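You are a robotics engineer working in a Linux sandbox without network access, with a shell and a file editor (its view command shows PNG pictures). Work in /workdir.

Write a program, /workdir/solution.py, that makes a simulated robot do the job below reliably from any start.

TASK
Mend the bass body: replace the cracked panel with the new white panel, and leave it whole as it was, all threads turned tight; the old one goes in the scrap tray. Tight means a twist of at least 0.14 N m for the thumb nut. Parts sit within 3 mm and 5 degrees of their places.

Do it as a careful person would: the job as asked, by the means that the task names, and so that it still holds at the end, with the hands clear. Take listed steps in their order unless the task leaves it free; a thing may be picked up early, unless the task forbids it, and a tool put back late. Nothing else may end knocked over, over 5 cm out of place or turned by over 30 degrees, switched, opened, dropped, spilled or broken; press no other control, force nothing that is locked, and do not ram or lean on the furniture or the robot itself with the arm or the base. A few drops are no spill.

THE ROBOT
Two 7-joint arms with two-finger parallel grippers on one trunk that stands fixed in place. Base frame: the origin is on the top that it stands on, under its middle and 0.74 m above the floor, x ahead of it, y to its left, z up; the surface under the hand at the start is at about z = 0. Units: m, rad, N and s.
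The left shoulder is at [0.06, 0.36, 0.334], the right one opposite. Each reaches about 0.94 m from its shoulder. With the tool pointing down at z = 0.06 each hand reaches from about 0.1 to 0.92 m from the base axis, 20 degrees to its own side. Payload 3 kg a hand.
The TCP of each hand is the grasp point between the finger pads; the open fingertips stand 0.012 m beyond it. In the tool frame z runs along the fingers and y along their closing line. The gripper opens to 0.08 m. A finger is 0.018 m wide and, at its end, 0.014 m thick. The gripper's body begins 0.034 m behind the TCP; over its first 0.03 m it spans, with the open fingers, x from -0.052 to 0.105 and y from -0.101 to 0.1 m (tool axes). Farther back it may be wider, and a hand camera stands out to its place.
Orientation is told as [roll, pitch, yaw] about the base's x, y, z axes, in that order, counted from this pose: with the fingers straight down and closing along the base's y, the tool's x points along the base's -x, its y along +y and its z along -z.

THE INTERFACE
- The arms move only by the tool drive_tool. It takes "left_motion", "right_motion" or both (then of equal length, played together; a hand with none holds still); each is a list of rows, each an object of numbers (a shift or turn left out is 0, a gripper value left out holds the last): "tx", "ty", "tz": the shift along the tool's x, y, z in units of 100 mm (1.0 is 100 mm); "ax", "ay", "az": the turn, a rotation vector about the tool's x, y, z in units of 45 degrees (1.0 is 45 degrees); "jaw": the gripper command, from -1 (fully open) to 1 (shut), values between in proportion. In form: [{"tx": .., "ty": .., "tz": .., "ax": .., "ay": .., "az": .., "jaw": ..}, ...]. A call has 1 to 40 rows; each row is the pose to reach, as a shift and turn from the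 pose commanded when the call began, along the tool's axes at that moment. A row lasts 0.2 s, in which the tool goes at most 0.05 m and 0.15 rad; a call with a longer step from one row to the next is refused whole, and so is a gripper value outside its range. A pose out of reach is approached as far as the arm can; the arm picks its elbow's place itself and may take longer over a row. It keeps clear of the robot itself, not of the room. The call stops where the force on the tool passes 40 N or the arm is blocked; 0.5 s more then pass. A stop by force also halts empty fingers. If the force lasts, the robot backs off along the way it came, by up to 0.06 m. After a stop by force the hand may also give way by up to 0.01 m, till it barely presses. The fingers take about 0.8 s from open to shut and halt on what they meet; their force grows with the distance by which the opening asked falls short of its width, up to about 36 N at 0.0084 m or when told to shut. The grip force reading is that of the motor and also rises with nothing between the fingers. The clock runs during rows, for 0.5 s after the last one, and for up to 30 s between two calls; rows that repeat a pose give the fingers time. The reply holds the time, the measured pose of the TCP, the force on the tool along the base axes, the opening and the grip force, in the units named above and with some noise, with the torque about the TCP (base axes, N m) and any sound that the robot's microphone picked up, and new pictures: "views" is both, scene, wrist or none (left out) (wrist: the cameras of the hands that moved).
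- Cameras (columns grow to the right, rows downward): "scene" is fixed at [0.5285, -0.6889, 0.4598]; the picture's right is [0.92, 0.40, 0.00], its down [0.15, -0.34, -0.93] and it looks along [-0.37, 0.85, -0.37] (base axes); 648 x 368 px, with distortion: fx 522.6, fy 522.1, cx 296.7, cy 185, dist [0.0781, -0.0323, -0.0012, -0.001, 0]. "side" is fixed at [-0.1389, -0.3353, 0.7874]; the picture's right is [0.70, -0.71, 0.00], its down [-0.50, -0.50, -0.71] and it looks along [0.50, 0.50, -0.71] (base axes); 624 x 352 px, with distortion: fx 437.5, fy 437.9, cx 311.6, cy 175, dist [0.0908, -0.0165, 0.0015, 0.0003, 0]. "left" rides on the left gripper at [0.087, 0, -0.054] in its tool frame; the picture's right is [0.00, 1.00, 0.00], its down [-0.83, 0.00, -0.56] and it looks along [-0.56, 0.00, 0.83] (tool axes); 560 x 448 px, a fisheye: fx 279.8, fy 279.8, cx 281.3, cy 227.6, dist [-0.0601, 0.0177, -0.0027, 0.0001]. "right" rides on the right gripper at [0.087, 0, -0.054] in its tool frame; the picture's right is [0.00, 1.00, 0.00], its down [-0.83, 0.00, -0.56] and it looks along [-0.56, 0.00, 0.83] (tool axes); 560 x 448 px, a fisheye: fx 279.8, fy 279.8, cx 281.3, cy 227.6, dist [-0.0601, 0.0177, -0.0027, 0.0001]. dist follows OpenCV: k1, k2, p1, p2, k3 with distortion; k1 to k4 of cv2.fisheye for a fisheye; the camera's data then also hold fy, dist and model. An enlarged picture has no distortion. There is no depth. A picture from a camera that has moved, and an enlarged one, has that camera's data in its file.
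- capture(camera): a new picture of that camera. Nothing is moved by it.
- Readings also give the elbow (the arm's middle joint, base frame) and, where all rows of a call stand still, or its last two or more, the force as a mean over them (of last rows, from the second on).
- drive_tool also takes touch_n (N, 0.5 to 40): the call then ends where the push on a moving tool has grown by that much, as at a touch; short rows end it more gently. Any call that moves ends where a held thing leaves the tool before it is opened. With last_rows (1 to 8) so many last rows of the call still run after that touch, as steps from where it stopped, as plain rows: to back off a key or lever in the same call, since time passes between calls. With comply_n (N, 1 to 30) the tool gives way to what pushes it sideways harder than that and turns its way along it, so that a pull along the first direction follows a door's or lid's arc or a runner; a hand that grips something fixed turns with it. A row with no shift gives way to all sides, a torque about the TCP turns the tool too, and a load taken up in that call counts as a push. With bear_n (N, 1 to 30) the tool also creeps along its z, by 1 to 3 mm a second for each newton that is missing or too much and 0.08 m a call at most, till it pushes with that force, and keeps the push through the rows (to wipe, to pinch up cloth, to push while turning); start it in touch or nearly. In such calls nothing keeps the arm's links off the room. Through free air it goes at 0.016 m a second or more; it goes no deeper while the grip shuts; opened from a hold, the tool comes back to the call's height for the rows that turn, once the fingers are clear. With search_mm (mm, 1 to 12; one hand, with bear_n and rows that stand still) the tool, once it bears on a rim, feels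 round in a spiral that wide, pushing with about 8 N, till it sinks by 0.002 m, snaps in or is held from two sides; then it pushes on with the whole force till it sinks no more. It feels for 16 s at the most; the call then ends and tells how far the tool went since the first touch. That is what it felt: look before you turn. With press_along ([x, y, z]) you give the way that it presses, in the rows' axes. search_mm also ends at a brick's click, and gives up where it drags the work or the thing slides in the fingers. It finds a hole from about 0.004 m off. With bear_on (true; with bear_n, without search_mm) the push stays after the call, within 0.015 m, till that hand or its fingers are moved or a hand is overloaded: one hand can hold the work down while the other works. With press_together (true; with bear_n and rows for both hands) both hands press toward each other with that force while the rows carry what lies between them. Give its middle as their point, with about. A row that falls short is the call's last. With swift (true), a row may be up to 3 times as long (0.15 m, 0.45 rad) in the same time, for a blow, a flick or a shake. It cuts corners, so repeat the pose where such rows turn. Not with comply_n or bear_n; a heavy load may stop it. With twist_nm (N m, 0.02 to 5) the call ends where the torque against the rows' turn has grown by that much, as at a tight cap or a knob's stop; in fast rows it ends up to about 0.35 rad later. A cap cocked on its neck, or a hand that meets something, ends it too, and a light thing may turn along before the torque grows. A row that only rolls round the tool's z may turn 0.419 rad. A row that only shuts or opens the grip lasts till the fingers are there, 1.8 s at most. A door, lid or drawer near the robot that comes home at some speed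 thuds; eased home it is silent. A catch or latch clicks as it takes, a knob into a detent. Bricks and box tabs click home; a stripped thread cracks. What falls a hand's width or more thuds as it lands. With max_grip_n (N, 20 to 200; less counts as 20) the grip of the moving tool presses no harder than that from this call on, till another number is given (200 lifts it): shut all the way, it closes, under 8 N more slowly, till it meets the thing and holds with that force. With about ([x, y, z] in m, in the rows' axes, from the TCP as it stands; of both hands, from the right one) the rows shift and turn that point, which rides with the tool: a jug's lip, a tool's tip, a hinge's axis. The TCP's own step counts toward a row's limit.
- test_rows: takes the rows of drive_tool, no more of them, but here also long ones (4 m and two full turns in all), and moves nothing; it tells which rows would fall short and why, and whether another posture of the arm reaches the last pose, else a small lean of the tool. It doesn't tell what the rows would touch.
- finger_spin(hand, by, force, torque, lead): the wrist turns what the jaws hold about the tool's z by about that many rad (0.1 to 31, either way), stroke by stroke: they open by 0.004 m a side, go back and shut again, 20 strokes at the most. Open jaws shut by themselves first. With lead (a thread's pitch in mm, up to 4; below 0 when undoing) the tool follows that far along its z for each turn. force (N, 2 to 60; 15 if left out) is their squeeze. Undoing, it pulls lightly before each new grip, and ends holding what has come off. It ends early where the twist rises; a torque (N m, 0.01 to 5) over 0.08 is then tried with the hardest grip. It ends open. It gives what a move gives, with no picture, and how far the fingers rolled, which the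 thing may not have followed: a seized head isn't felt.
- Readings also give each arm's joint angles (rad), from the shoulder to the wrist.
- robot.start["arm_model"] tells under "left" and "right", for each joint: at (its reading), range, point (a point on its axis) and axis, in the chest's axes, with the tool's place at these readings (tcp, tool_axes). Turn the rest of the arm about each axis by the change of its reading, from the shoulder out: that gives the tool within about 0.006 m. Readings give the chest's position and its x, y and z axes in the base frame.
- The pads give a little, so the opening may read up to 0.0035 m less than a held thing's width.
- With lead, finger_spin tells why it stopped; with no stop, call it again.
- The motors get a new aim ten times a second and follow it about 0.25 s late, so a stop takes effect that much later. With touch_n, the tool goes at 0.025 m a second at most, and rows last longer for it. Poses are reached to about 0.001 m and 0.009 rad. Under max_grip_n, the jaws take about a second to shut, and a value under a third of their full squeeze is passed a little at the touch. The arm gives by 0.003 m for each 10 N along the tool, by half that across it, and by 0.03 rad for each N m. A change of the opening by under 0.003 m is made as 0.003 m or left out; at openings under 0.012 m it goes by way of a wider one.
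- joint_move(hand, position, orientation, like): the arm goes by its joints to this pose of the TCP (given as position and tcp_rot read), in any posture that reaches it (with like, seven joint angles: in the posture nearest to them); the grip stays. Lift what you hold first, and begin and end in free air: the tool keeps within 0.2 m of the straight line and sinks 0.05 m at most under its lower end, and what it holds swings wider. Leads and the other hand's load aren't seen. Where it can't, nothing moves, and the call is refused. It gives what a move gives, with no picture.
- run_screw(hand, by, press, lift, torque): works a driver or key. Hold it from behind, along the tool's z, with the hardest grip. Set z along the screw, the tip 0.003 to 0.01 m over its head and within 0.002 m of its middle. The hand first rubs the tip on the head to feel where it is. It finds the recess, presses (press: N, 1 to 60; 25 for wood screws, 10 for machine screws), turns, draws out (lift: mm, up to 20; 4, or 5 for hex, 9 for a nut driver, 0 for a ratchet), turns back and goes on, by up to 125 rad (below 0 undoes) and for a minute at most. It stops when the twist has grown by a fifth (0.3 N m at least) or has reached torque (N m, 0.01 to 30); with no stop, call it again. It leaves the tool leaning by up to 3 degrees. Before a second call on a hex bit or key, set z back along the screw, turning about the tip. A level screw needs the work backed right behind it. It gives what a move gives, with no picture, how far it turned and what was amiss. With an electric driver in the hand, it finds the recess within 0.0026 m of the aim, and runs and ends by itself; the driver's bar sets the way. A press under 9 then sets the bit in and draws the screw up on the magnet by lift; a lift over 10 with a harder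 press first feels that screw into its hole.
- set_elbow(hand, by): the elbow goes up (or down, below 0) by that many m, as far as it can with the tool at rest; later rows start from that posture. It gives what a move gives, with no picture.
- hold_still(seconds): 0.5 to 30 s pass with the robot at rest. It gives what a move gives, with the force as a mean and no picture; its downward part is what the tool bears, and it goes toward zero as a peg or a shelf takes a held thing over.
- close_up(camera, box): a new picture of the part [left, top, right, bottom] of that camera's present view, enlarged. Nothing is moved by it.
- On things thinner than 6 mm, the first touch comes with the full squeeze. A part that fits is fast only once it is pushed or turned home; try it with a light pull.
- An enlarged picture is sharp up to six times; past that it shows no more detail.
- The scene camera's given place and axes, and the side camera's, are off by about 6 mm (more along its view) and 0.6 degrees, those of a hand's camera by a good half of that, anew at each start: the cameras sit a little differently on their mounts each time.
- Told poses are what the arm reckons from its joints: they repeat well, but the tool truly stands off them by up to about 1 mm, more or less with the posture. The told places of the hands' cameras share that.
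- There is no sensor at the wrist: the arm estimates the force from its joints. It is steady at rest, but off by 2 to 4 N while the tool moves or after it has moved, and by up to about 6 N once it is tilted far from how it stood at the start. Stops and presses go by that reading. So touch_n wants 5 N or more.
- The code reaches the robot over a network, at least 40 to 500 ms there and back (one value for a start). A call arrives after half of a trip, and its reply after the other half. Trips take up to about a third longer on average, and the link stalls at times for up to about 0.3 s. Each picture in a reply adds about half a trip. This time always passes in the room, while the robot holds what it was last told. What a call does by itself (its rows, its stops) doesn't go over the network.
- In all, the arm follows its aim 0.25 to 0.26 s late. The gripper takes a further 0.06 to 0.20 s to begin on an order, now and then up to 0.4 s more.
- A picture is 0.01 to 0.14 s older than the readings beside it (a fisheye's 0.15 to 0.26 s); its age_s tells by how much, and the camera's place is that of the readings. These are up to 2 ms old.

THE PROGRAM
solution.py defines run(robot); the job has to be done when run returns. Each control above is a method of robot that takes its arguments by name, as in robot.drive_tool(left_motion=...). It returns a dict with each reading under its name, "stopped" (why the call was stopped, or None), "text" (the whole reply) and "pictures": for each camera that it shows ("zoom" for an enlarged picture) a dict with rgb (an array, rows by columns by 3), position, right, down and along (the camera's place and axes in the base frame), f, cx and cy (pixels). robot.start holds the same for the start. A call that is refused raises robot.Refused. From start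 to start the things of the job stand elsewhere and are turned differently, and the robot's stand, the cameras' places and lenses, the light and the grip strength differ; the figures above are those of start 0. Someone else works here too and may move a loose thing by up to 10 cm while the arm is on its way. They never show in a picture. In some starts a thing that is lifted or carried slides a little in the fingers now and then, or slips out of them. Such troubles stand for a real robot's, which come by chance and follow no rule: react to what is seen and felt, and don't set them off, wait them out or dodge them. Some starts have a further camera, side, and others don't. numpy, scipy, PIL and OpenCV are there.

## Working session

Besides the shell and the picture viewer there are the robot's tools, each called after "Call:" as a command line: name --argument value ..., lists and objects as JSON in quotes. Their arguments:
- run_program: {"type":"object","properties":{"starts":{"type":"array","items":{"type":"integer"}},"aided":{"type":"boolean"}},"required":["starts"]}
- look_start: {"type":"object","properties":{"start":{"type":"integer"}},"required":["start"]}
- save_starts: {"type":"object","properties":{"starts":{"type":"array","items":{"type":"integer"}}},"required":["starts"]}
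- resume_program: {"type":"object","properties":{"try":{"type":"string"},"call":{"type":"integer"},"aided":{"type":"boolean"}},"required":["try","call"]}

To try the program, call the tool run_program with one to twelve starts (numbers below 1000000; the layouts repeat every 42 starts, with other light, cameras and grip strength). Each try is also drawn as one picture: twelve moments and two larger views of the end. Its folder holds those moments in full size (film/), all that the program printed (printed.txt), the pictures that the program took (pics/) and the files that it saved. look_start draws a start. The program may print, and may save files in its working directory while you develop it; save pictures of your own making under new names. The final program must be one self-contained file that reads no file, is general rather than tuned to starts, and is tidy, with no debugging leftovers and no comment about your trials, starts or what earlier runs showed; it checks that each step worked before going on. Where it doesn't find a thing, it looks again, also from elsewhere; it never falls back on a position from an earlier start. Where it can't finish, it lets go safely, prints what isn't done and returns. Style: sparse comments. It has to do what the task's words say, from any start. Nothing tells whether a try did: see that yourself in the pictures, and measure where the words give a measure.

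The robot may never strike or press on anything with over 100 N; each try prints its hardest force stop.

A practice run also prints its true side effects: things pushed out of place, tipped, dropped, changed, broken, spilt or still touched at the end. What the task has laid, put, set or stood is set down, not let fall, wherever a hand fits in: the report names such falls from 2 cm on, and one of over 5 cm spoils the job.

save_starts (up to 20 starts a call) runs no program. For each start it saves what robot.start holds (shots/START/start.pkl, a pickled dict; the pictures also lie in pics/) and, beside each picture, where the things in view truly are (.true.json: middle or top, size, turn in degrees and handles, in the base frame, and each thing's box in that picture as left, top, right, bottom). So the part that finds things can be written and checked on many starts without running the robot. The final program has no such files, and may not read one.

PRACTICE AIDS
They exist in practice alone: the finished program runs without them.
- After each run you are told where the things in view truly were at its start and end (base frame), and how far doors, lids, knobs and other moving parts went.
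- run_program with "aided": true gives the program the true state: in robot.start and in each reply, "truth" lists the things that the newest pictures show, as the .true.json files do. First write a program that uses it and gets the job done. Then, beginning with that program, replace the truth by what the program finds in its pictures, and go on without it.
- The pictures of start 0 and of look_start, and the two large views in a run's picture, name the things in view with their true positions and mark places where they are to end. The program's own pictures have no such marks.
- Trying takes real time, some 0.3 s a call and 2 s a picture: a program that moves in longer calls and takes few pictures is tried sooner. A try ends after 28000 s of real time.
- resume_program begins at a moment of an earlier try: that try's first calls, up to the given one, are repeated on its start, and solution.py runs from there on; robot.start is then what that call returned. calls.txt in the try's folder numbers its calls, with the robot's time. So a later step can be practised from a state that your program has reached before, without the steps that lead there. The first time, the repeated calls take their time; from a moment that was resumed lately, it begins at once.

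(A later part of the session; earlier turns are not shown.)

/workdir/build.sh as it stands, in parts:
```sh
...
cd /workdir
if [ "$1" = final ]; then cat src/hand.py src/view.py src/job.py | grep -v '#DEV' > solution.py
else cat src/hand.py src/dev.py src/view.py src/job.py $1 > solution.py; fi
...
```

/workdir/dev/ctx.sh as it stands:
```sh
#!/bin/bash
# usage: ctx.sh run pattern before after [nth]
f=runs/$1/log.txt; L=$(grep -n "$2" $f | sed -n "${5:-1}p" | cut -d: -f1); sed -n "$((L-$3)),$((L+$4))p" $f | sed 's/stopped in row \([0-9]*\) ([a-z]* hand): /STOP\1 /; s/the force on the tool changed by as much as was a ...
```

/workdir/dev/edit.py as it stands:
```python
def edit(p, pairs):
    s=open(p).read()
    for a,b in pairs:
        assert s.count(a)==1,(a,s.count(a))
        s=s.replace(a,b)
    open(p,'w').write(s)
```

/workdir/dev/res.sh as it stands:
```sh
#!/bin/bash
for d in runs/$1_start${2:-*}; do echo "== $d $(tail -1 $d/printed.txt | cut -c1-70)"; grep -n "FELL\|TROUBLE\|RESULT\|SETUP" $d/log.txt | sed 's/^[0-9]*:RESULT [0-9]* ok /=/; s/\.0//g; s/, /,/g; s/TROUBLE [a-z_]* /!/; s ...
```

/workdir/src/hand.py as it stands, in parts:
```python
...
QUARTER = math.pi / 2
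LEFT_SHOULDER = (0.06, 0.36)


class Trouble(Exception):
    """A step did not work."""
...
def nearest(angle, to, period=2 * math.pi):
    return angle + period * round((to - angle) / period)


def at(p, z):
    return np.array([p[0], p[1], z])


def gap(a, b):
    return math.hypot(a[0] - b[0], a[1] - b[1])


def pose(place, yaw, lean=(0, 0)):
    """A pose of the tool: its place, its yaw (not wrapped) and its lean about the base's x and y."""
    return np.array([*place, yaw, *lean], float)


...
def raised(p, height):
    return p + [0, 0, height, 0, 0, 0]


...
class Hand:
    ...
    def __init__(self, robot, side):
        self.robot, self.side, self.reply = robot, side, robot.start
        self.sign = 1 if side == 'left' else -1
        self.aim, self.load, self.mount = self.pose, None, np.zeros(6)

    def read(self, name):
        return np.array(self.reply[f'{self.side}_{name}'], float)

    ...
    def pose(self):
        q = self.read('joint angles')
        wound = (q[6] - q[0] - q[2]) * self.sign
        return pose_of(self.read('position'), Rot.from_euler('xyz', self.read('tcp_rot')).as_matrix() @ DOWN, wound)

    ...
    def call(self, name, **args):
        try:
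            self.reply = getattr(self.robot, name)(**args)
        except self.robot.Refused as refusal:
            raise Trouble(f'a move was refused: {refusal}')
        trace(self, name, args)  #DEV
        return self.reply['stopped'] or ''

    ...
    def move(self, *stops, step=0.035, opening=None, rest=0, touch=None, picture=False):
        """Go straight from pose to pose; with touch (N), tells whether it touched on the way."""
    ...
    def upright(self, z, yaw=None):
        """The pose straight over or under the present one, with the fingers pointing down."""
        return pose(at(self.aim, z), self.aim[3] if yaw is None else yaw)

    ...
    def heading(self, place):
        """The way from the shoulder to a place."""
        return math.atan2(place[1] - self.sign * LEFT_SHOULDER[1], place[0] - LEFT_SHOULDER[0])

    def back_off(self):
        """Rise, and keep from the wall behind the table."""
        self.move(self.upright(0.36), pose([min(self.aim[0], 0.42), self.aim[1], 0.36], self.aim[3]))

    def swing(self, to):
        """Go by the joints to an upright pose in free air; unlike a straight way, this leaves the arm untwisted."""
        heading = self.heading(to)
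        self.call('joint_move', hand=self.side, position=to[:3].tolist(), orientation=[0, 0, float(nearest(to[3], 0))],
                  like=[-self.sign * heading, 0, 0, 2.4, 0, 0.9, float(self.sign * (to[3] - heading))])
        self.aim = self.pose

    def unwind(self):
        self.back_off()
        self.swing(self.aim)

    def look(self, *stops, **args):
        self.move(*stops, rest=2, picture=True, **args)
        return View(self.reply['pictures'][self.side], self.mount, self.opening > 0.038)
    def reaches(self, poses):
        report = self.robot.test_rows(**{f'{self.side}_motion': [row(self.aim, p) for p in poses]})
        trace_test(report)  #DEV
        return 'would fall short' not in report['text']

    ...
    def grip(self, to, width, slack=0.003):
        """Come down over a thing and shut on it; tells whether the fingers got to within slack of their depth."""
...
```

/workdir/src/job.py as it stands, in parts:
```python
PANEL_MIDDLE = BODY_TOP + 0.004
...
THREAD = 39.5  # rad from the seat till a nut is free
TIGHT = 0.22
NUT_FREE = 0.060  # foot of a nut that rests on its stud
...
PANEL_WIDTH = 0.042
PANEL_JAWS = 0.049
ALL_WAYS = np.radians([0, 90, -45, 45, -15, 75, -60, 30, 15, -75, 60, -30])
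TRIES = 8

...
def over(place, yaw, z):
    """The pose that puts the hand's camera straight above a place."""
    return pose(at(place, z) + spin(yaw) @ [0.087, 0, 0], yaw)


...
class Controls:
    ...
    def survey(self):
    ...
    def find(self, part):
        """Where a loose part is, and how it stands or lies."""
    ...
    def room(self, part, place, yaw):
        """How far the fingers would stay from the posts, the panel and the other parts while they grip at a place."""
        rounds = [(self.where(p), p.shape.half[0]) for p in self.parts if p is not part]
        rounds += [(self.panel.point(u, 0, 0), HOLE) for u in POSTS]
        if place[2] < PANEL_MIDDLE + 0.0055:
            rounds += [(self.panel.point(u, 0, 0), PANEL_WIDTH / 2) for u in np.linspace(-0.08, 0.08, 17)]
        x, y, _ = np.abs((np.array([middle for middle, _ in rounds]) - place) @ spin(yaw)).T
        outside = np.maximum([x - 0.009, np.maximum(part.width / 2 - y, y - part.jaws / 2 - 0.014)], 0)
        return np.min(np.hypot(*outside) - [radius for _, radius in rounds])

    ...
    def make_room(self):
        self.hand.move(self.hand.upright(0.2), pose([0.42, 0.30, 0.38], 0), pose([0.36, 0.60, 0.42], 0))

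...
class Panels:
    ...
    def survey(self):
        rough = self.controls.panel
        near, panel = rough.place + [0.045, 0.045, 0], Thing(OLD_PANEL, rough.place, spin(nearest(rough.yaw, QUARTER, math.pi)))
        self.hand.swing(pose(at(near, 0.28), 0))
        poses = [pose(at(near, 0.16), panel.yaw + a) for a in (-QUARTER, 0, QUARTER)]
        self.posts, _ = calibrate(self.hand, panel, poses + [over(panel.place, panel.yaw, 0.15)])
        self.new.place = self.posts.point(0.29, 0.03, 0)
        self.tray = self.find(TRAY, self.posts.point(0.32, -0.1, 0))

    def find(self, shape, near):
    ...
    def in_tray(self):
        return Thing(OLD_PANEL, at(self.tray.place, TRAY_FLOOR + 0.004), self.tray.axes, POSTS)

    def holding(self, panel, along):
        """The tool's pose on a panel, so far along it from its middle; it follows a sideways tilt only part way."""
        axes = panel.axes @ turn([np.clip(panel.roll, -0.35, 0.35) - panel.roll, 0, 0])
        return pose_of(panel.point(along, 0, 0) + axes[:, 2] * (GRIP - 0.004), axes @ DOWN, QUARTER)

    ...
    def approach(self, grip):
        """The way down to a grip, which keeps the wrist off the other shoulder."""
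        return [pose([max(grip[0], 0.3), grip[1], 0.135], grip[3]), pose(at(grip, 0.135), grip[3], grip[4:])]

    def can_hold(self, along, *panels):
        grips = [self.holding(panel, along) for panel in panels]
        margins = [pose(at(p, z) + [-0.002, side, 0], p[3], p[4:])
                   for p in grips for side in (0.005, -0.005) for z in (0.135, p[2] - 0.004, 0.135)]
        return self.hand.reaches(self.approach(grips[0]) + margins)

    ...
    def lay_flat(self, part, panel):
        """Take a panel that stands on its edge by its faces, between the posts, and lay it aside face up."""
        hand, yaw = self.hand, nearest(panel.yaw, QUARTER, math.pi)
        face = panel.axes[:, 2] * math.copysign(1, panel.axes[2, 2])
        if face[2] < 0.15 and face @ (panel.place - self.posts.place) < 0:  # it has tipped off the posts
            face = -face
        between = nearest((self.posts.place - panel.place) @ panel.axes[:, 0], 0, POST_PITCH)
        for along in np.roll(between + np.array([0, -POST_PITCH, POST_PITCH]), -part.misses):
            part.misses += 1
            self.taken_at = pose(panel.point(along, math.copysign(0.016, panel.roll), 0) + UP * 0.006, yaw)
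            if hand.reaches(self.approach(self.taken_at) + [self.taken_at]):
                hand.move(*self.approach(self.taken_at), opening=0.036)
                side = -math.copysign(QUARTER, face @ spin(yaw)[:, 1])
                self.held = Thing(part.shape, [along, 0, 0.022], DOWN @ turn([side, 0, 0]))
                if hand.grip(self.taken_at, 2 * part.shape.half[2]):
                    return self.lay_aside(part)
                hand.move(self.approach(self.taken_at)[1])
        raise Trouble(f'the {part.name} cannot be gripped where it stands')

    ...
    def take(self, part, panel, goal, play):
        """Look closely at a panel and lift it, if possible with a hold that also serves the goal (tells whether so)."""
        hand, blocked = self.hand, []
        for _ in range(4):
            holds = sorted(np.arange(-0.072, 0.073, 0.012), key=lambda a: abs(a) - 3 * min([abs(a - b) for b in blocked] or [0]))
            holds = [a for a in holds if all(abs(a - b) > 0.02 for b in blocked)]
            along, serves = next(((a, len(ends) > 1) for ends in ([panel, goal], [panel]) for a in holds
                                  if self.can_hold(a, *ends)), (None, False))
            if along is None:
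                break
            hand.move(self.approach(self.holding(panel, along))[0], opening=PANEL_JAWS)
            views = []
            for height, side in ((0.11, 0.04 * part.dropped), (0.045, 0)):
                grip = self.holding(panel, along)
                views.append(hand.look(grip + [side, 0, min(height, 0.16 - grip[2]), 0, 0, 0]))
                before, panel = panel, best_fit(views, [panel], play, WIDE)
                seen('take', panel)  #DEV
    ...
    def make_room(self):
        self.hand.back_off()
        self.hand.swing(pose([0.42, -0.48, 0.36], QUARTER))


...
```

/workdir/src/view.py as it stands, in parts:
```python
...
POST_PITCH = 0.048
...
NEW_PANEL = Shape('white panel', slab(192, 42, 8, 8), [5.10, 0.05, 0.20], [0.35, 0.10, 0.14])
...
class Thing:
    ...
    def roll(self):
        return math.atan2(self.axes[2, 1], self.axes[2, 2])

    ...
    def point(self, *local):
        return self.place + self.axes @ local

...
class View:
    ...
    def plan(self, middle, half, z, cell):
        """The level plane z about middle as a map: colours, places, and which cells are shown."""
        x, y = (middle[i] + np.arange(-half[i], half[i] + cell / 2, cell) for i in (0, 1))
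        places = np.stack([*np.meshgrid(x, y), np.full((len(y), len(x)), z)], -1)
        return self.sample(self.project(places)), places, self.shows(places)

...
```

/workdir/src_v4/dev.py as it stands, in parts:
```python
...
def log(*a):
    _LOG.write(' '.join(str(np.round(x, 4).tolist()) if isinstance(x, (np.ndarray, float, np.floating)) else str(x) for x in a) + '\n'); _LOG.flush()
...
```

```bash
cd /workdir; cat dev/edit.py; python3 - <<'E'
import sys; sys.path.insert(0,'dev')
from edit import edit
edit('src/hand.py',[('''    def swing(self, to):
        """Go by the joints to an upright pose in free air; unlike a straight way, this leaves the arm untwisted."""
        heading = self.heading(to)
        self.call('joint_move', hand=self.side, position=to[:3].tolist(), orientation=[0, 0, float(nearest(to[3], 0))],
                  like=[-self.sign * heading, 0, 0, 2.4, 0, 0.9, float(self.sign * (to[3] - heading))])
''','''    def swing(self, to):
        """Go by the joints to an upright pose in free air; unlike a straight way, this leaves the arm untwisted."""
        heading, out = self.heading(to), self.elbow_out
        like = [-self.sign * heading - out, -0.3, out, 2.6, 0.4 * out, 0.9, self.sign * (to[3] - heading) - 0.3 * out]
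        self.call('joint_move', hand=self.side, position=to[:3].tolist(), orientation=[0, 0, float(nearest(to[3], 0))],
                  like=[float(q) for q in like])
'''),("self.aim, self.load, self.mount = self.pose, None, np.zeros(6)","self.aim, self.load, self.mount, self.elbow_out = self.pose, None, np.zeros(6), 0")])
E
cat > src/t12.py <<'E'


def run(robot):
    steps = plan(robot); c = steps[0][1]; p = steps[1][1]; h = p.hand
    def q(tag): log('QQ', tag, np.round(h.read('joint angles')[:3], 1).tolist())
    c.hand.back_off(); p.make_room(); c.survey(); c.make_room()
    p.survey(); white = p.find(NEW_PANEL, p.new.place); p.make_room()
    def visit(panel, goal, tag):
        a = next((a for a in sorted(np.arange(-0.072, 0.073, 0.012), key=abs) if p.can_hold(a, panel, goal)), None)
        if a is None:
            raise Trouble('no hold')
        g = p.holding(panel, a)
        h.move(p.approach(g)[0]); h.move(raised(g, min(0.11, 0.16 - g[2]))); h.move(raised(g, 0.045)); q(f'{tag} {a:.3f} {h.reaches([raised(g, -0.005)])}')
        h.move(h.upright(0.103))
        return a
    for out in (0.4, 0.8, 1.2):
        h.elbow_out = out; log('QQ', '|| OUT', out)
        try:
            near = p.posts.place + [0.045, 0.045, 0]
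            h.swing(pose(at(near, 0.28), 0)); q('sw')
            h.move(*[pose(at(near, 0.16), QUARTER + a) for a in (-QUARTER, 0, QUARTER)], over(p.posts.place, QUARTER, 0.15)); q('cal')
            h.move(h.upright(0.135), pose([max(0.3, h.aim[0]), h.aim[1], 0.135], QUARTER), pose([max(0.3, h.aim[0]), h.aim[1], 0.27], QUARTER))
            h.move(pose(at(p.tray.place + [-0.03, 0.03, 0], 0.27), QUARTER), pose(at(p.tray.place + [0.04, 0.03, 0], 0.27), QUARTER)); q('tray')
            a = visit(p.posts, p.in_tray(), 'old')
            g = p.holding(p.in_tray(), a)
            h.move(h.aim + [0.015, 0.235, 0, 0, 0, 0], raised(g, 0.042), step=0.025); q(f'in {h.reaches([g])}'); h.move(raised(g, 0.1), raised(g, 0.25))
            x = max(0.335, white.place[0])
            h.move(pose([x - 0.035, white.place[1] + 0.02, 0.27], QUARTER), pose([x + 0.035, white.place[1] + 0.02, 0.27], QUARTER))
            a = visit(white, p.posts, 'new')
            g = p.holding(p.posts, a)
            h.move(raised(g, 0.045), step=0.025); q(f'posts {h.reaches([raised(g, -0.005)])}'); h.move(raised(g, 0.105))
        except Trouble as t:
            q('!!' + str(t) + h.reply['text'].split('(row')[-1][:60].replace('\n', ' '))
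        try:
            h.elbow_out = 0; p.make_room(); q('park')
        except Trouble as t:
            q('!!park' + str(t))
    print('ok')
E
./build.sh src/t12.py
```

```text
def edit(p, pairs):
    s=open(p).read()
    for a,b in pairs:
        assert s.count(a)==1,(a,s.count(a))
        s=s.replace(a,b)
    open(p,'w').write(s)
```

Call:
run_program --starts '[114,100,124,116]'

```text
start 114: the program ran to its end; ended at 201 s after 102 calls; force stops 0; side effects: none; picture: runs/056_start114/film.png
truly, at the start (base frame, m): white panel middle [0.223, 0.125, 0.012], turned -90.0 degrees; thumb nut middle [0.254, -0.091, 0.056], turned -90.0 degrees; dome knob middle [0.254, -0.091, 0.071], turned -90.0 degrees; thumb nut middle [0.254, -0.139, 0.056], turned -90.0 degrees; dome knob middle [0.254, -0.139, 0.071], turned -90.0 degrees; thumb nut middle [0.254, -0.187, 0.056], turned -90.0 degrees; dome knob middle [0.254, -0.187, 0.071], turned -90.0 degrees; switch tip middle [0.254, -0.235, 0.067], turned -90.0 degrees; cracked panel middle [0.254, -0.163, 0.048], turned -90.0 degrees; scrap tray top [0.347, 0.139, 0.004], turned -95.0 degrees; leaflet middle [0.554, 0.217, 0.133], turned -92.0 degrees; bass body middle [0.349, -0.24, 0.038], turned -90.0 degrees; scrap tray middle [0.347, 0.139, 0.013], turned -95.0 degrees
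truly, at the end (base frame, m): white panel middle [0.223, 0.125, 0.012], turned -90.0 degrees; thumb nut middle [0.254, -0.091, 0.056], turned -90.0 degrees; dome knob middle [0.254, -0.091, 0.071], turned -90.0 degrees; thumb nut middle [0.254, -0.139, 0.056], turned -90.0 degrees; dome knob middle [0.254, -0.139, 0.071], turned -90.0 degrees; thumb nut middle [0.254, -0.187, 0.056], turned -90.0 degrees; dome knob middle [0.254, -0.187, 0.071], turned -90.0 degrees; switch tip middle [0.254, -0.235, 0.067], turned -90.0 degrees; cracked panel middle [0.254, -0.163, 0.048], turned -90.0 degrees; scrap tray top [0.347, 0.139, 0.004], turned -95.0 degrees; patch plug middle [0.291, -0.671, 0.007], turned 132.0 degrees; bass body middle [0.349, -0.24, 0.038], turned -90.0 degrees; patch plug middle [0.249, -0.671, 0.007], turned 8.0 degrees
ok

start 100: the program ran to its end; ended at 217 s after 110 calls; force stops 0; side effects: none; picture: runs/056_start100/film.png
truly, at the start (base frame, m): white panel middle [0.173, 0.175, 0.012], turned -90.0 degrees; thumb nut middle [0.204, -0.041, 0.056], turned -90.0 degrees; dome knob middle [0.204, -0.041, 0.071], turned -90.0 degrees; thumb nut middle [0.204, -0.089, 0.056], turned -90.0 degrees; dome knob middle [0.204, -0.089, 0.071], turned -90.0 degrees; thumb nut middle [0.204, -0.137, 0.056], turned -90.0 degrees; dome knob middle [0.204, -0.137, 0.071], turned -90.0 degrees; switch tip middle [0.204, -0.185, 0.067], turned -90.0 degrees; cracked panel middle [0.204, -0.113, 0.048], turned -90.0 degrees; scrap tray top [0.306, 0.216, 0.004], turned -99.0 degrees; leaflet middle [0.504, 0.254, 0.133], turned -93.0 degrees; bass body middle [0.299, -0.19, 0.038], turned -90.0 degrees; scrap tray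 middle [0.306, 0.216, 0.013], turned -99.0 degrees
truly, at the end (base frame, m): white panel middle [0.173, 0.175, 0.012], turned -90.0 degrees; thumb nut middle [0.204, -0.041, 0.056], turned -90.0 degrees; dome knob middle [0.204, -0.041, 0.071], turned -90.0 degrees; thumb nut middle [0.204, -0.089, 0.056], turned -90.0 degrees; dome knob middle [0.204, -0.089, 0.071], turned -90.0 degrees; thumb nut middle [0.204, -0.137, 0.056], turned -90.0 degrees; dome knob middle [0.204, -0.137, 0.071], turned -90.0 degrees; switch tip middle [0.204, -0.185, 0.067], turned -90.0 degrees; cracked panel middle [0.204, -0.113, 0.048], turned -90.0 degrees; scrap tray top [0.306, 0.216, 0.004], turned -99.0 degrees; patch plug middle [0.241, -0.621, 0.007], turned 132.0 degrees; patch plug middle [0.199, -0.621, 0.007], turned 8.0 degrees
ok

start 124: the program ran to its end; ended at 146 s after 53 calls; force stops 0; side effects: none; picture: runs/056_start124/film.png
truly, at the start (base frame, m): white panel middle [0.223, 0.275, 0.012], turned -90.0 degrees; thumb nut middle [0.254, 0.059, 0.056], turned -90.0 degrees; dome knob middle [0.254, 0.059, 0.071], turned -90.0 degrees; thumb nut middle [0.254, 0.011, 0.056], turned -90.0 degrees; dome knob middle [0.254, 0.011, 0.071], turned -90.0 degrees; thumb nut middle [0.254, -0.037, 0.056], turned -90.0 degrees; dome knob middle [0.254, -0.037, 0.071], turned -90.0 degrees; switch tip middle [0.254, -0.085, 0.067], turned -90.0 degrees; cracked panel middle [0.254, -0.013, 0.048], turned -90.0 degrees; scrap tray top [0.36, 0.332, 0.004], turned -97.0 degrees; leaflet middle [0.566, 0.361, 0.133], turned -93.0 degrees; scrap tray middle [0.36, 0.332, 0.013], turned -97.0 degrees; bass body middle [0.349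, -0.09, 0.038], turned -90.0 degrees
truly, at the end (base frame, m): white panel middle [0.223, 0.275, 0.012], turned -90.0 degrees; thumb nut middle [0.254, 0.059, 0.056], turned -90.0 degrees; dome knob middle [0.254, 0.059, 0.071], turned -90.0 degrees; thumb nut middle [0.254, 0.011, 0.056], turned -90.0 degrees; dome knob middle [0.254, 0.011, 0.071], turned -90.0 degrees; thumb nut middle [0.254, -0.037, 0.056], turned -90.0 degrees; dome knob middle [0.254, -0.037, 0.071], turned -90.0 degrees; switch tip middle [0.254, -0.085, 0.067], turned -90.0 degrees; cracked panel middle [0.254, -0.013, 0.048], turned -90.0 degrees; scrap tray top [0.36, 0.332, 0.004], turned -97.0 degrees; leaflet middle [0.566, 0.361, 0.133], turned -93.0 degrees; scrap tray middle [0.36, 0.332, 0.013], turned -97.0 degrees
ok

start 116: the program ran to its end; ended at 142 s after 52 calls; force stops 0; side effects: none; picture: runs/056_start116/film.png
truly, at the start (base frame, m): white panel middle [0.273, 0.275, 0.012], turned -90.0 degrees; thumb nut middle [0.304, 0.059, 0.056], turned -90.0 degrees; dome knob middle [0.304, 0.059, 0.071], turned -90.0 degrees; thumb nut middle [0.304, 0.011, 0.056], turned -90.0 degrees; dome knob middle [0.304, 0.011, 0.071], turned -90.0 degrees; thumb nut middle [0.304, -0.037, 0.056], turned -90.0 degrees; dome knob middle [0.304, -0.037, 0.071], turned -90.0 degrees; switch tip middle [0.304, -0.085, 0.067], turned -90.0 degrees; cracked panel middle [0.304, -0.013, 0.048], turned -90.0 degrees; scrap tray top [0.391, 0.329, 0.004], turned -100.0 degrees; bass body middle [0.399, -0.09, 0.038], turned -90.0 degrees; leaflet middle [0.604, 0.371, 0.133], turned -90.0 degrees; scrap tray middle [0.391, 0.329, 0.013], turned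 -100.0 degrees
truly, at the end (base frame, m): white panel middle [0.273, 0.275, 0.012], turned -90.0 degrees; thumb nut middle [0.304, 0.059, 0.056], turned -90.0 degrees; dome knob middle [0.304, 0.059, 0.071], turned -90.0 degrees; thumb nut middle [0.304, 0.011, 0.056], turned -90.0 degrees; dome knob middle [0.304, 0.011, 0.071], turned -90.0 degrees; thumb nut middle [0.304, -0.037, 0.056], turned -90.0 degrees; dome knob middle [0.304, -0.037, 0.071], turned -90.0 degrees; switch tip middle [0.304, -0.085, 0.067], turned -90.0 degrees; cracked panel middle [0.304, -0.013, 0.048], turned -90.0 degrees; scrap tray top [0.391, 0.329, 0.004], turned -100.0 degrees; scrap tray middle [0.391, 0.329, 0.013], turned -100.0 degrees; leaflet middle [0.604, 0.371, 0.133], turned -90.0 degrees
ok
```

```bash
cd /workdir; for s in 114 100 124 116; do echo "== $s"; grep QQ runs/056_start$s/log.txt | sed 's/QQ //; s/, /,/g' | tr '\n' ';' | sed 's/||/\n/g'; echo; done
```

```text
== 114

 OUT 0.4;sw [0.6,-0.6,0.2];cal [1.0,-0.2,0.0];tray [0.9,0.3,0.1];!!the right hand cannot reach there 1: the arm would meet the robot's body; short by 0.008 m an [1.6,-0.7,-1.1];park [-0.3,-0.5,-0.0];
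 OUT 0.8;sw [0.3,-0.7,0.5];cal [0.6,-0.3,0.4];tray [0.5,0.3,0.5];old -0.000 True [-0.2,-0.5,1.3];in True [-1.2,-0.9,2.2];new -0.012 True [-0.8,-0.7,2.2];posts True [-0.2,-0.5,1.3];park [-0.3,-0.5,-0.0];
 OUT 1.2;sw [0.0,-0.8,0.8];cal [0.3,-0.3,0.8];tray [0.2,0.4,0.9];old -0.000 True [-0.2,-0.5,1.3];in True [-1.2,-0.9,2.2];new -0.012 True [-0.8,-0.7,2.2];posts True [-0.2,-0.6,1.3];park [-0.3,-0.5,-0.0];
== 100

 OUT 0.4;sw [0.9,-0.6,0.1];cal [1.2,-0.2,0.0];tray [1.2,0.4,-0.0];!!the right hand cannot reach there 1: the arm would meet the robot's body; short by 0.017 m an [1.8,-0.7,-1.1];park [-0.3,-0.5,-0.0];
 OUT 0.8;sw [0.5,-0.6,0.5];cal [0.7,-0.2,0.5];tray [0.7,0.5,0.5];old -0.012 True [0.1,-0.5,1.3];in True [-1.2,-0.9,2.3];new 0.024 True [-1.2,-0.6,2.6];posts True [-1.3,0.2,2.2];park [-0.3,-0.5,-0.0];
 OUT 1.2;sw [0.2,-0.7,0.7];cal [0.5,-0.2,0.8];tray [0.5,0.5,0.7];old -0.012 True [0.1,-0.5,1.3];in True [-1.2,-0.9,2.3];new 0.024 True [-1.2,-0.6,2.6];posts True [-1.3,0.2,2.2];park [-0.3,-0.5,-0.0];
== 124

 OUT 0.4;sw [0.7,-0.2,0.3];cal [0.7,0.1,0.4];!!the right hand cannot reach there 11: the arm is stretched; short by 0.012 m and 0.0 rad) rig [1.1,1.1,0.3];!!parkthe right hand cannot reach there [1.1,1.1,0.2];
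 OUT 0.8;sw [0.4,-0.3,0.6];cal [0.4,0.1,0.7];!!the right hand cannot reach there 11: the arm is stretched; short by 0.014 m and 0.0 rad) rig [1.0,1.1,0.5];!!parkthe right hand cannot reach there [1.0,1.1,0.5];
 OUT 1.2;sw [-0.0,-0.4,1.0];cal [-0.2,0.4,1.3];!!the right hand cannot reach there 11: the arm is stretched; short by 0.017 m and 0.0 rad) rig [1.0,1.2,0.8];!!parkthe right hand cannot reach there [1.0,1.1,0.7];
== 116

 OUT 0.4;sw [0.7,-0.1,0.3];cal [0.7,0.2,0.4];!!the right hand cannot reach there 11: the arm is stretched; short by 0.036 m and 0.0 rad) rig [1.1,1.1,0.3];!!parkthe right hand cannot reach there [1.1,1.1,0.3];
 OUT 0.8;sw [0.4,-0.1,0.6];cal [0.4,0.2,0.7];!!the right hand cannot reach there 10: the arm is stretched; short by 0.006 m and 0.0 rad) rig [1.0,1.2,0.5];!!parkthe right hand cannot reach there [1.0,1.1,0.5];
 OUT 1.2;sw [-0.1,-0.2,1.0];cal [-0.1,0.4,1.2];!!the right hand cannot reach there 10: the arm is stretched; short by 0.005 m and 0.0 rad) rig [1.0,1.2,0.7];!!parkthe right hand cannot reach there [1.0,1.2,0.7];
```

```bash
cd /workdir; python3 - <<'E'
import sys; sys.path.insert(0,'dev')
from edit import edit
edit('src/hand.py',[
('''LEFT_SHOULDER = (0.06, 0.36)
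''','''ELBOW_OUT = 0.9  # rad; close to its shoulder the arm needs the elbow turned away from the trunk
'''),
('''        self.aim, self.load, self.mount, self.elbow_out = self.pose, None, np.zeros(6), 0
''','''        self.shoulder = (0.06, 0.36 * self.sign)
        self.aim, self.load, self.mount = self.pose, None, np.zeros(6)
'''),
('''        return math.atan2(place[1] - self.sign * LEFT_SHOULDER[1], place[0] - LEFT_SHOULDER[0])
''','''        return math.atan2(place[1] - self.shoulder[1], place[0] - self.shoulder[0])
'''),
('''        """Rise, and keep from the wall behind the table."""
        self.move(self.upright(0.36), pose([min(self.aim[0], 0.42), self.aim[1], 0.36], self.aim[3]))

    def swing(self, to):
''','''        """Rise, keeping from the trunk, from the wall behind the table and from the end of the arm's reach."""
        (x, y, z), yaw = self.aim[:3], self.aim[3]
        x, z = max(x, 0.3), max(z, 0.135)
        inward = self.sign * max(self.sign * y, -0.05)
        self.move(self.upright(z), pose([x, y, z], yaw), pose([min(x, 0.42), inward, 0.36], yaw))

    def swing(self, to, out=0.0):
'''),
('''        heading, out = self.heading(to), self.elbow_out
''','''        heading = self.heading(to)
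'''),
('''    def unwind(self):
        self.back_off()
        self.swing(self.aim)
''','''    def unwind(self):
        """Take up another posture."""
        elbow_in = self.read('joint angles')[2] < 0
        self.back_off()
        self.swing(self.aim, ELBOW_OUT * elbow_in)
'''),
])
edit('src/job.py',[
('''        self.hand.swing(pose(at(near, 0.28), 0))
''','''        self.hand.swing(pose(at(near, 0.28), 0), ELBOW_OUT * (gap(rough.place, self.hand.shoulder) < 0.34))
'''),
('''        if place[2] < PANEL_MIDDLE + 0.0055:
''','''        if part.shape.round and place[2] < PANEL_MIDDLE + 0.0055:
'''),
('''        hand, blocked = self.hand, []
        for _ in range(4):
            holds = sorted(np.arange(-0.072, 0.073, 0.012), key=lambda a: abs(a) - 3 * min([abs(a - b) for b in blocked] or [0]))
            holds = [a for a in holds if all(abs(a - b) > 0.02 for b in blocked)]
            along, serves = next(((a, len(ends) > 1) for ends in ([panel, goal], [panel]) for a in holds
                                  if self.can_hold(a, *ends)), (None, False))
''','''        hand, blocked = self.hand, []
        for _ in range(4):
            along, serves = next(((a, len(ends) > 1) for ends in ([panel, goal], [panel]) for a in self.holds(part, panel, blocked)
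                                  if self.can_hold(a, *ends)), (None, False))
'''),
('''    def can_hold(self, along, *panels):
''','''    def holds(self, part, panel, blocked):
        """Places along a panel to grip it at, the best first: roomy, central and far from where the fingers were stopped."""
        def cost(along):
            room = self.controls.room(part, panel.point(along, 0, 0), panel.yaw)
            return abs(along) - 3 * min([abs(along - b) for b in blocked] or [0]) - 100 * min(room, 0.002)

        return sorted((a for a in np.arange(-0.072, 0.073, 0.012) if all(abs(a - b) > 0.02 for b in blocked)), key=cost)

    def can_hold(self, along, *panels):
'''),
])
E
grep -n "FELL\|TROUBLE" runs/055_start134/log.txt | head -30 | cut -c1-150; W=230 dev/ctx.sh 055_start134 "grasp missed" 16 0 1
```

```text
224:FELL 1 cracked panel [-20.0, -3.0, 17.0] -92.0 107
242:TROUBLE grab the right hand cannot reach there
245:TROUBLE grab the right hand cannot reach there
248:TROUBLE grab the right hand cannot reach there
251:TROUBLE grab the right hand cannot reach there
277:FELL 2 cracked panel [14.0, 135.0, -3.0] -77.0 165
301:FELL 3 cracked panel [14.0, 90.0, 15.0] -85.0 129
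318:TROUBLE grab the grasp missed
335:TROUBLE grab the grasp missed
359:FELL 4 cracked panel [14.0, 129.0, -2.0] -73.0 164
383:FELL 5 cracked panel [11.0, 37.0, 17.0] -90.0 117
404:TROUBLE grab a part slipped from the fingers
509:FELL 6 white panel [-14.0, 82.0, 15.0] -95.0 55
524:TROUBLE grab the grasp missed
567:FELL 7 white panel [19.0, -13.0, 17.0] -90.0 90
583:TROUBLE grab a part slipped from the fingers
624:FELL 8 white panel [0.0, 32.0, 30.0] -90.0 0
648:FELL 9 white panel [-13.0, 68.0, 16.0] -91.0 60
664:TROUBLE grab the grasp missed
705:FELL 10 white panel [113.0, 23.0, 15.0] -85.0 20
 #251 t537.2 r [0.2647,0.0198,0.0965] [1.569,-0.004,0.005] F [-0.7,-1.0,1.6] Mz -0.03 op 0.0512 0.0 Q [-0.0,0.3,1.0,2.6,-0.6,0.5,-0.1]
 #252 t538.2 r [0.2641,0.0198,0.1348] [1.569,0.002,-0.004] F [0.0,-0.5,2.4] Mz -0.18 op 0.0512 0.1 Q [-0.3,0.2,1.3,2.6,-0.4,0.5,-0.2]
 #253 t539.5 r [0.2998,0.0199,0.1348] [1.571,0.0,-0.002] F [0.9,-1.8,2.2] Mz -0.01 op 0.0512 0.1 Q [-0.2,0.2,1.2,2.6,-0.5,0.5,-0.2]
 #254 test every row is in reach
 #255 t541.2 r [0.3,0.0194,0.2701] [1.571,0.001,0.005] F [0.7,-0.5,2.2] Mz -0.07 op 0.0512 0.0 Q [-1.0,0.4,2.1,2.5,-0.5,1.0,-0.2]
 #256 t542.4 r [0.3001,0.0391,0.2708] [1.569,0.004,-0.002] F [-0.8,-1.8,3.7] Mz -0.04 op 0.0512 0.1 wrist Q [-1.0,0.4,2.0,2.4,-0.4,0.9,-0.2]
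 #257 t543.9 r [0.3703,0.0394,0.2698] [1.571,0.0,0.0] F [-1.5,-1.7,3.4] Mz 0.03 op 0.0512 0.0 wrist Q [-0.8,0.2,1.8,2.3,-0.3,0.9,-0.4]
SEE cand cracked panel [0.2709,-0.0234,0.0562] yaw 95.3 tilt 0 sure 0.67 sw -0.1 err [1.9,-0.4,-6.8] true yaw -85.0 tilt 129
SEE cand cracked panel [0.2709,-0.0234,0.0563] yaw 95.3 tilt 0 sure 0.67 sw -0.12 err [1.9,-0.4,-6.7] true yaw -85.0 tilt 129
SEE cand cracked panel [0.2722,-0.0233,0.0637] yaw 95.5 tilt 64 sure 0.91 sw -0.06 err [3.2,-0.3,0.7] true yaw -85.0 tilt 129
SEE found cracked panel [0.2722,-0.0233,0.0637] yaw 95.5 tilt 64 sure 0.91 sw -0.06 err [3.2,-0.3,0.7] true yaw -85.0 tilt 129
 #258 test every row is in reach
 #259 t553.9 r [0.2641,-0.0151,0.1351] [1.667,0.003,0.0] F [0.1,-0.3,2.9] Mz -0.13 op 0.0362 0.1 Q [-0.8,0.2,1.7,2.7,-0.3,0.5,-0.4]
 #260 t554.9 r [0.2643,-0.015,0.1353] [1.667,0.003,0.003] F [0.1,-0.3,3.0] Mz -0.11 op 0.0362 0.1 Q [-0.8,0.2,1.7,2.7,-0.3,0.5,-0.4]
 #261 t557.9 r [0.2644,-0.0148,0.0838] [1.669,-0.004,-0.0] F [-0.2,0.3,2.5] Mz 0.14 op 0.0362 0.0 10 Q [-0.0,0.3,0.9,2.7,-0.6,0.4,-0.2]
 #262 t559.2 r [0.2658,-0.0141,0.087] [1.667,-0.003,-0.01] F [3.2,-1.0,12.7] Mz 0.01 op 0.0109 39.8 Q [-0.0,0.3,0.9,2.7,-0.6,0.4,-0.2]
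TROUBLE grab the grasp missed
```

```bash
cd /workdir; for n in 2 3 4; do W=200 dev/ctx.sh 055_start134 "grasp missed" 6 0 $n | grep -v test; echo; done; for n in 1 2 3; do W=220 dev/ctx.sh 055_start134 "slipped" 8 0 $n | grep -v test; echo; done
```

```text
SEE found cracked panel [0.2701,-0.0214,0.0652] yaw 95.7 tilt 68 sure 0.88 sw -0.23 err [4.1,0.6,1.2] true yaw -84.0 tilt 124
 #271 t579.2 r [0.2685,-0.0637,0.1343] [1.672,-0.001,-0.009] F [0.3,-1.0,3.3] Mz 0.06 op 0.0355 0.1 Q [-1.2,0.2,2.0,2.8,-0.5,0.5,-0.4]
 #272 t580.2 r [0.2686,-0.0634,0.1347] [1.672,-0.001,-0.005] F [0.3,-0.8,3.4] Mz 0.06 op 0.0355 0.0 Q [-1.2,0.2,2.0,2.8,-0.5,0.5,-0.4]
 #273 t582.9 r [0.2686,-0.063,0.0861] [1.67,-0.002,-0.0] F [0.0,-0.4,3.3] Mz -0.08 op 0.0355 0.1 10 Q [-1.0,-0.1,2.1,2.8,0.4,0.3,-1.0]
 #274 t584.1 r [0.2696,-0.0624,0.0873] [1.669,-0.001,-0.007] F [0.0,-3.8,11.3] Mz -0.19 op 0.0106 40.0 Q [-1.0,-0.1,2.1,2.8,0.4,0.3,-1.0]
TROUBLE grab the grasp missed

SEE found white panel [0.2411,-0.0317,0.0634] yaw 85.3 tilt 54 sure 1.0 sw 0.17 err [0.1,-0.7,0.4] true yaw -95.0 tilt 55
 #407 t846.8 r [0.2518,-0.016,0.135] [1.49,0.002,0.002] F [1.0,-1.5,2.4] Mz 0.09 op 0.0358 0.0 Q [-0.2,-0.2,1.3,2.7,0.3,0.5,-0.7]
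 #408 t847.9 r [0.2518,-0.0158,0.135] [1.49,0.002,0.002] F [0.6,-1.5,2.8] Mz 0.05 op 0.0358 0.0 Q [-0.2,-0.1,1.3,2.7,0.3,0.5,-0.7]
 #409 t850.7 r [0.2518,-0.0163,0.0825] [1.49,0.002,0.002] F [0.2,-1.7,4.8] Mz -0.04 op 0.0358 0.1 10 Q [0.1,0.2,0.9,2.7,-0.6,0.3,-0.0]
 #410 t851.9 r [0.2512,-0.0148,0.0853] [1.492,0.006,0.011] F [-3.5,-1.6,19.3] Mz -0.12 op 0.0115 40.2 Q [0.0,0.2,0.9,2.7,-0.5,0.3,-0.1]
TROUBLE grab the grasp missed

SEE found white panel [0.2427,-0.045,0.0648] yaw 89.4 tilt 59 sure 0.99 sw 0.02 err [0.7,-0.0,0.8] true yaw -91.0 tilt 60
 #514 t1029.2 r [0.2499,-0.1127,0.1349] [1.562,-0.0,-0.002] F [1.4,-0.3,2.8] Mz -0.06 op 0.0358 0.1 Q [-1.3,0.5,2.0,2.9,-0.9,0.6,-0.0]
 #515 t1030.2 r [0.25,-0.1129,0.1348] [1.555,0.0,0.0] F [1.9,-1.6,2.5] Mz -0.08 op 0.0358 0.0 Q [-1.3,0.5,2.0,2.9,-0.9,0.6,-0.0]
 #516 t1033.1 r [0.2502,-0.1124,0.0848] [1.553,0.0,0.0] F [0.4,1.1,5.1] Mz -0.06 op 0.0358 0.2 10 Q [-0.9,0.2,1.6,2.9,-0.8,0.3,-0.1]
 #517 t1034.3 r [0.2494,-0.1115,0.0865] [1.557,0.0,0.009] F [-2.2,-1.6,15.1] Mz -0.09 op 0.0112 40.5 Q [-0.9,0.2,1.6,2.9,-0.8,0.3,-0.1]
TROUBLE grab the grasp missed

SEE found cracked panel [0.2703,-0.0787,0.0664] yaw 90.1 tilt 74 sure 0.92 sw -0.07 err [4.3,-2.7,1.4] true yaw -90.0 tilt 117
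 #319 t668.8 r [0.2659,-0.0168,0.1353] [1.571,0.0,-0.002] F [0.5,-3.5,2.9] Mz -0.05 op 0.0362 0.0 Q [-0.7,0.2,1.7,2.7,-0.4,0.5,-0.2]
 #320 t669.9 r [0.2659,-0.0168,0.1352] [1.571,-0.0,0.002] F [0.4,-3.5,3.0] Mz -0.05 op 0.0362 0.0 Q [-0.7,0.2,1.7,2.7,-0.4,0.5,-0.2]
 #321 t672.5 r [0.2656,-0.0164,0.0879] [1.571,0.002,0.0] F [0.6,-0.6,2.3] Mz 0.05 op 0.0362 0.1 10 Q [-0.1,0.3,1.0,2.7,-0.6,0.4,-0.1]
 #322 t673.9 r [0.2656,-0.0165,0.0878] [1.571,0.002,0.002] F [-0.7,-1.6,4.1] Mz -0.09 op 0.0074 39.7 Q [-0.1,0.3,1.0,2.7,-0.6,0.4,-0.1]
 #323 t675.5 r [0.2653,-0.0168,0.1255] [1.571,0.002,0.0] F [-0.6,-1.8,1.1] Mz 0.0 op 0.0074 40.1 HELD cracked panel [59,0,22] y-90 t89 Q [-0.6,0.1,1.6,2.7,-0.3,0.4,-0.3]
 #324 t677.3 r [0.3919,-0.0721,0.1255] [1.574,-0.003,-0.297] F [-0.4,-1.3,2.1] Mz 0.07 op 0.0 30.0 STOP6 the held thing left the tool; the commanded pose is now the HELD cracked panel [30,51,39] y-88 t90 Q [-0.3,0.1,0.9,
TROUBLE grab a part slipped from the fingers

SEE cand white panel [0.2724,-0.1266,0.0652] yaw 90.7 tilt 94 sure 0.91 sw 0.16 err [-1.6,-0.6,0.2] true yaw -90.0 tilt 90
SEE found white panel [0.2724,-0.1266,0.0652] yaw 90.7 tilt 94 sure 0.91 sw 0.16 err [-1.6,-0.6,0.2] true yaw -90.0 tilt 90
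 #451 t923.5 r [0.2725,-0.0643,0.1349] [1.579,0.0,0.0] F [1.8,-0.7,2.8] Mz -0.18 op 0.0358 0.0 Q [-1.1,0.3,1.9,2.8,-0.6,0.5,-0.2]
 #452 t924.5 r [0.2727,-0.0641,0.135] [1.58,-0.0,0.003] F [1.8,-0.6,2.9] Mz -0.2 op 0.0358 0.1 Q [-1.1,0.3,1.9,2.8,-0.6,0.5,-0.2]
 #453 t927.1 r [0.2724,-0.0644,0.0869] [1.58,-0.0,0.003] F [1.9,-2.2,4.7] Mz 0.06 op 0.0358 0.1 10 Q [-0.3,0.2,1.1,2.8,-0.5,0.3,-0.3]
 #454 t928.4 r [0.2725,-0.0645,0.0869] [1.58,-0.0,0.003] F [2.1,-2.0,4.9] Mz 0.09 op 0.0074 40.4 Q [-0.3,0.2,1.1,2.8,-0.5,0.3,-0.3]
 #455 t930.1 r [0.2723,-0.065,0.1266] [1.58,-0.0,0.003] F [0.6,-1.2,0.8] Mz -0.25 op 0.0 31.5 STOP5 the held thing left the tool; the commanded pose is now the HELD white panel [61,0,62] y-90 t90 Q [-1.1,0.2,1.9,2.8,-0.5
TROUBLE grab a part slipped from the fingers

 #542 t1084.7 r [0.454,-0.1544,0.1034] [1.65,-0.002,-0.0] F [1.0,0.0,2.9] Mz 0.05 op 0.0493 0.1 wrist Q [-0.7,0.4,1.0,2.5,-0.7,0.5,-0.7]
SEE take white panel [0.4544,-0.1548,0.0486] yaw 94.4 tilt 0 sure 1.0 sw 0.19 err [0.4,0.2,0.6] true yaw -86.0 tilt 0
 #543 t1085.9 r [0.4546,-0.1547,0.1034] [1.649,-0.006,0.009] F [0.6,0.0,3.3] Mz -0.04 op 0.0493 0.1 Q [-0.6,0.4,1.0,2.5,-0.7,0.5,-0.7]
 #544 t1088.4 r [0.4549,-0.155,0.0589] [1.648,-0.004,0.009] F [0.4,0.0,3.9] Mz -0.09 op 0.0493 0.1 10 Q [-0.5,0.5,0.8,2.5,-0.9,0.5,-0.6]
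 #545 t1090.0 r [0.4548,-0.1548,0.0586] [1.648,-0.006,0.007] F [0.1,0.3,3.5] Mz -0.11 op 0.041 40.3 Q [-0.5,0.5,0.8,2.5,-0.9,0.5,-0.6]
 #546 t1092.2 r [0.4539,-0.1549,0.0967] [1.646,-0.002,-0.002] F [0.6,-1.9,1.8] Mz -0.26 op 0.041 39.9 HELD white panel [0,0,11] y-86 t0 Q [-0.6,0.4,1.0,2.5,-0.7,0.5,-0.7]
RESULT 9 ok 81
 #547 t1094.0 r [0.34,-0.0623,0.0972] [1.602,0.002,-0.004] F [0.6,-0.3,2.3] Mz -0.1 op 0.0038 0.1 STOP7 the held thing left the tool; the commanded pose is now the HELD thumb nut [8,11,49] y125 t0 Q [-0.4,0.3,1.1,2.7,-0.
SETUP FAILED a part slipped from the fingers
```

```bash
cd /workdir; python3 - <<'E'
import sys; sys.path.insert(0,'dev')
from edit import edit
edit('src/job.py',[
('''        for along in np.roll(between + np.array([0, -POST_PITCH, POST_PITCH]), -part.misses):
            part.misses += 1
''','''        for along in sorted(between + np.array([0, -POST_PITCH, POST_PITCH]), key=abs):
'''),
('''hand.grip(self.taken_at, 2 * part.shape.half[2]):''','''hand.grip(self.taken_at, PANEL_ASLANT):'''),
('''PANEL_JAWS = 0.049
''','''PANEL_JAWS = 0.049
PANEL_ASLANT = 0.0105  # opening of the fingers on the faces of a leaning panel
'''),
('TIGHT = 0.22','TIGHT = 0.22'),
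])
E
grep -n "finger_spin\|0.22 1.25" runs/052_start129/log.txt | sed 's/F \[.*op/op/' | cut -c1-250 | head -20
```

```text
403:  #343 t825.4 l [0.3041, 0.0604, 0.0685] [-2.164, 0.004, -0.003] op 0.0325 0.1 10 15 0.22 1.25   
407:  #347 t856.3 l [0.3039, 0.0598, 0.0695] [-2.724, 0.0, 0.0] op 0.0333 0.1 10 15 0.22 1.25 the twist at the wrist rose to the torque asked for  
457:  #392 t1019.2 l [0.3035, 0.0119, 0.0669] [-2.155, 0.003, 0.001] op 0.0342 0.0 10 15 0.22 1.25   
461:  #396 t1066.3 l [0.3034, 0.012, 0.0669] [-2.154, 0.009, -0.002] op 0.0332 0.1 10 15 0.22 1.25   
465:  #400 t1114.0 l [0.3037, 0.0121, 0.0667] [-2.166, 0.01, -0.001] op 0.0332 0.1 10 15 0.22 1.25   
469:  #404 t1162.7 l [0.3032, 0.0117, 0.0668] [-2.142, 0.005, -0.005] op 0.0332 0.0 10 15 0.22 1.25   
473:  #408 t1218.2 l [0.3032, 0.0114, 0.0669] [-2.136, 0.008, -0.001] op 0.034 0.0 10 15 0.22 1.25   
497:  #429 t1277.2 l [0.303, 0.0125, 0.0667] [-1.414, 0.002, -0.002] op 0.0333 0.1 10 15 0.22 1.25 the twist at the wrist rose to the torque asked for  
560:  #485 t1455.8 l [0.3036, -0.0352, 0.0668] [-2.157, 0.007, 0.001] op 0.0342 0.1 10 15 0.22 1.25   
564:  #489 t1504.2 l [0.303, -0.0351, 0.0667] [-1.262, 0.009, 0.001] op 0.0335 0.1 10 15 0.22 1.25 the twist at the wrist rose to the torque asked for  
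```

```bash
cd /workdir; sed -n '455,462p;495,503p' runs/052_start129/log.txt | cut -c1-220; grep -n -i "finger_spin" -A0 runs/052_start129/calls.txt | head -3; cat src/t10.py; ls runs/052_start129
```

```text
  #390 t975.0 l [0.3024, 0.0114, 0.0657] [-1.564, -0.003, -0.002] F [-1.2, -2.9, 0.4] Mz -0.08 op 0.0313 0.1   
  #391 t976.1 l [0.3026, 0.0119, 0.0678] [-1.572, -0.003, -0.002] F [-0.9, -1.9, 0.3] Mz -0.19 op 0.0313 0.1   
  #392 t1019.2 l [0.3035, 0.0119, 0.0669] [-2.155, 0.003, 0.001] F [-2.0, -1.9, 1.8] Mz -0.07 op 0.0342 0.0 10 15 0.22 1.25   
  #393 t1020.6 l [0.3035, 0.0119, 0.0668] [-2.155, 0.003, 0.001] F [-1.9, -1.9, 1.8] Mz -0.07 op 0.0311 0.0   
  #394 t1021.8 l [0.304, 0.0122, 0.0665] [-1.571, 0.002, 0.002] F [-4.0, -1.6, 1.1] Mz -0.03 op 0.0311 0.1   
  #395 t1022.9 l [0.3033, 0.0117, 0.0681] [-1.578, 0.002, 0.002] F [-1.6, -1.9, 0.1] Mz 0.02 op 0.0311 0.1   
  #396 t1066.3 l [0.3034, 0.012, 0.0669] [-2.154, 0.009, -0.002] F [-4.0, -0.6, -0.7] Mz -0.21 op 0.0332 0.1 10 15 0.22 1.25   
  #397 t1067.8 l [0.3034, 0.012, 0.0669] [-2.154, 0.009, -0.002] F [-4.0, -0.7, -0.7] Mz -0.21 op 0.0301 0.1   
  #427 t1247.0 l [0.3025, 0.0122, 0.0666] [-1.585, -0.002, 0.005] F [-0.7, -1.0, 0.6] Mz -0.12 op 0.0309 0.0   
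  #428 t1248.1 l [0.3024, 0.0122, 0.068] [-1.574, -0.004, 0.005] F [-1.7, -0.7, 0.5] Mz -0.24 op 0.0309 0.0   
  #429 t1277.2 l [0.303, 0.0125, 0.0667] [-1.414, 0.002, -0.002] F [-1.8, -2.6, 1.6] Mz -0.09 op 0.0333 0.1 10 15 0.22 1.25 the twist at the wrist rose to the torque asked for  
  #430 t1278.5 l [0.303, 0.0125, 0.0667] [-1.414, 0.002, -0.002] F [-1.9, -2.5, 1.7] Mz -0.1 op 0.0303 0.1   
  #431 t1279.7 l [0.303, 0.0125, 0.0667] [-1.414, 0.002, -0.002] F [-1.9, -2.6, 1.6] Mz -0.1 op 0.0303 0.1   
  #432 t1282.6 l [0.3024, 0.0118, 0.066] [0.239, 0.002, -0.004] F [-1.0, -1.1, -0.1] Mz -0.13 op 0.0209 45.7   
  #433 t1287.3 l [0.3034, 0.0121, 0.0654] [-3.768, -0.003, -0.004] F [-0.1, -0.5, 1.1] Mz 0.06 op 0.0206 44.4   
  #434 t1291.8 l [0.3025, 0.0121, 0.066] [0.237, 0.004, 0.001] F [-2.8, -2.0, 0.8] Mz 0.16 op 0.0209 45.2   
  #435 t1296.5 l [0.3032, 0.0121, 0.0656] [-3.762, -0.001, -0.004] F [-2.1, -2.0, 0.8] Mz -0.09 op 0.0206 44.8   
343:343 825.4 s finger_spin
--
347:347 856.3 s finger_spin


def run(robot):
    hand = Hand(robot, 'left')
    def nut():
        return min((t for t in hand.reply['truth'] if t['name'] == 'thumb nut'), key=lambda t: gap(t['centre'], hand.pose))
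    def yaw():
        return nut()['yaw']
    def shut():
        hand.shut(0.0206); hand.load = None
    def back():
        hand.open(0.031); hand.roll(hand.aim[3] + 0.3)
        hand.settle(pose(at(nut()['centre'], hand.aim[2]), hand.aim[3]))
    hand.aim = hand.pose
    hand.move(hand.upright(0.066))
    back(); shut(); hand.roll(3.0, step=0.16); print('seat', yaw())
    for name, step, kw in [('mid', 0.16, {})] * 4 + [('fast', 0.41, {})] * 4 + [('swift', 0.44, {'swift': True})] * 2:
        back(); shut()
        hand.roll(3.0, step=step, **kw)
        print(name, yaw(), round(float(hand.read('moment')[2]), 2), float(hand.read('finger_force')), [l[:80] for l in hand.reply['text'].splitlines() if 'heard' in l])
    hand.open(0.031)
calls.txt
film
film.png
log.txt
pics
printed.txt
solution.py
```

```bash
cd /workdir; sed -i 's/^TIGHT = 0.22/TIGHT = 0.19/' src/job.py; ./build.sh src/t13.py
```

```text
(no output)
```

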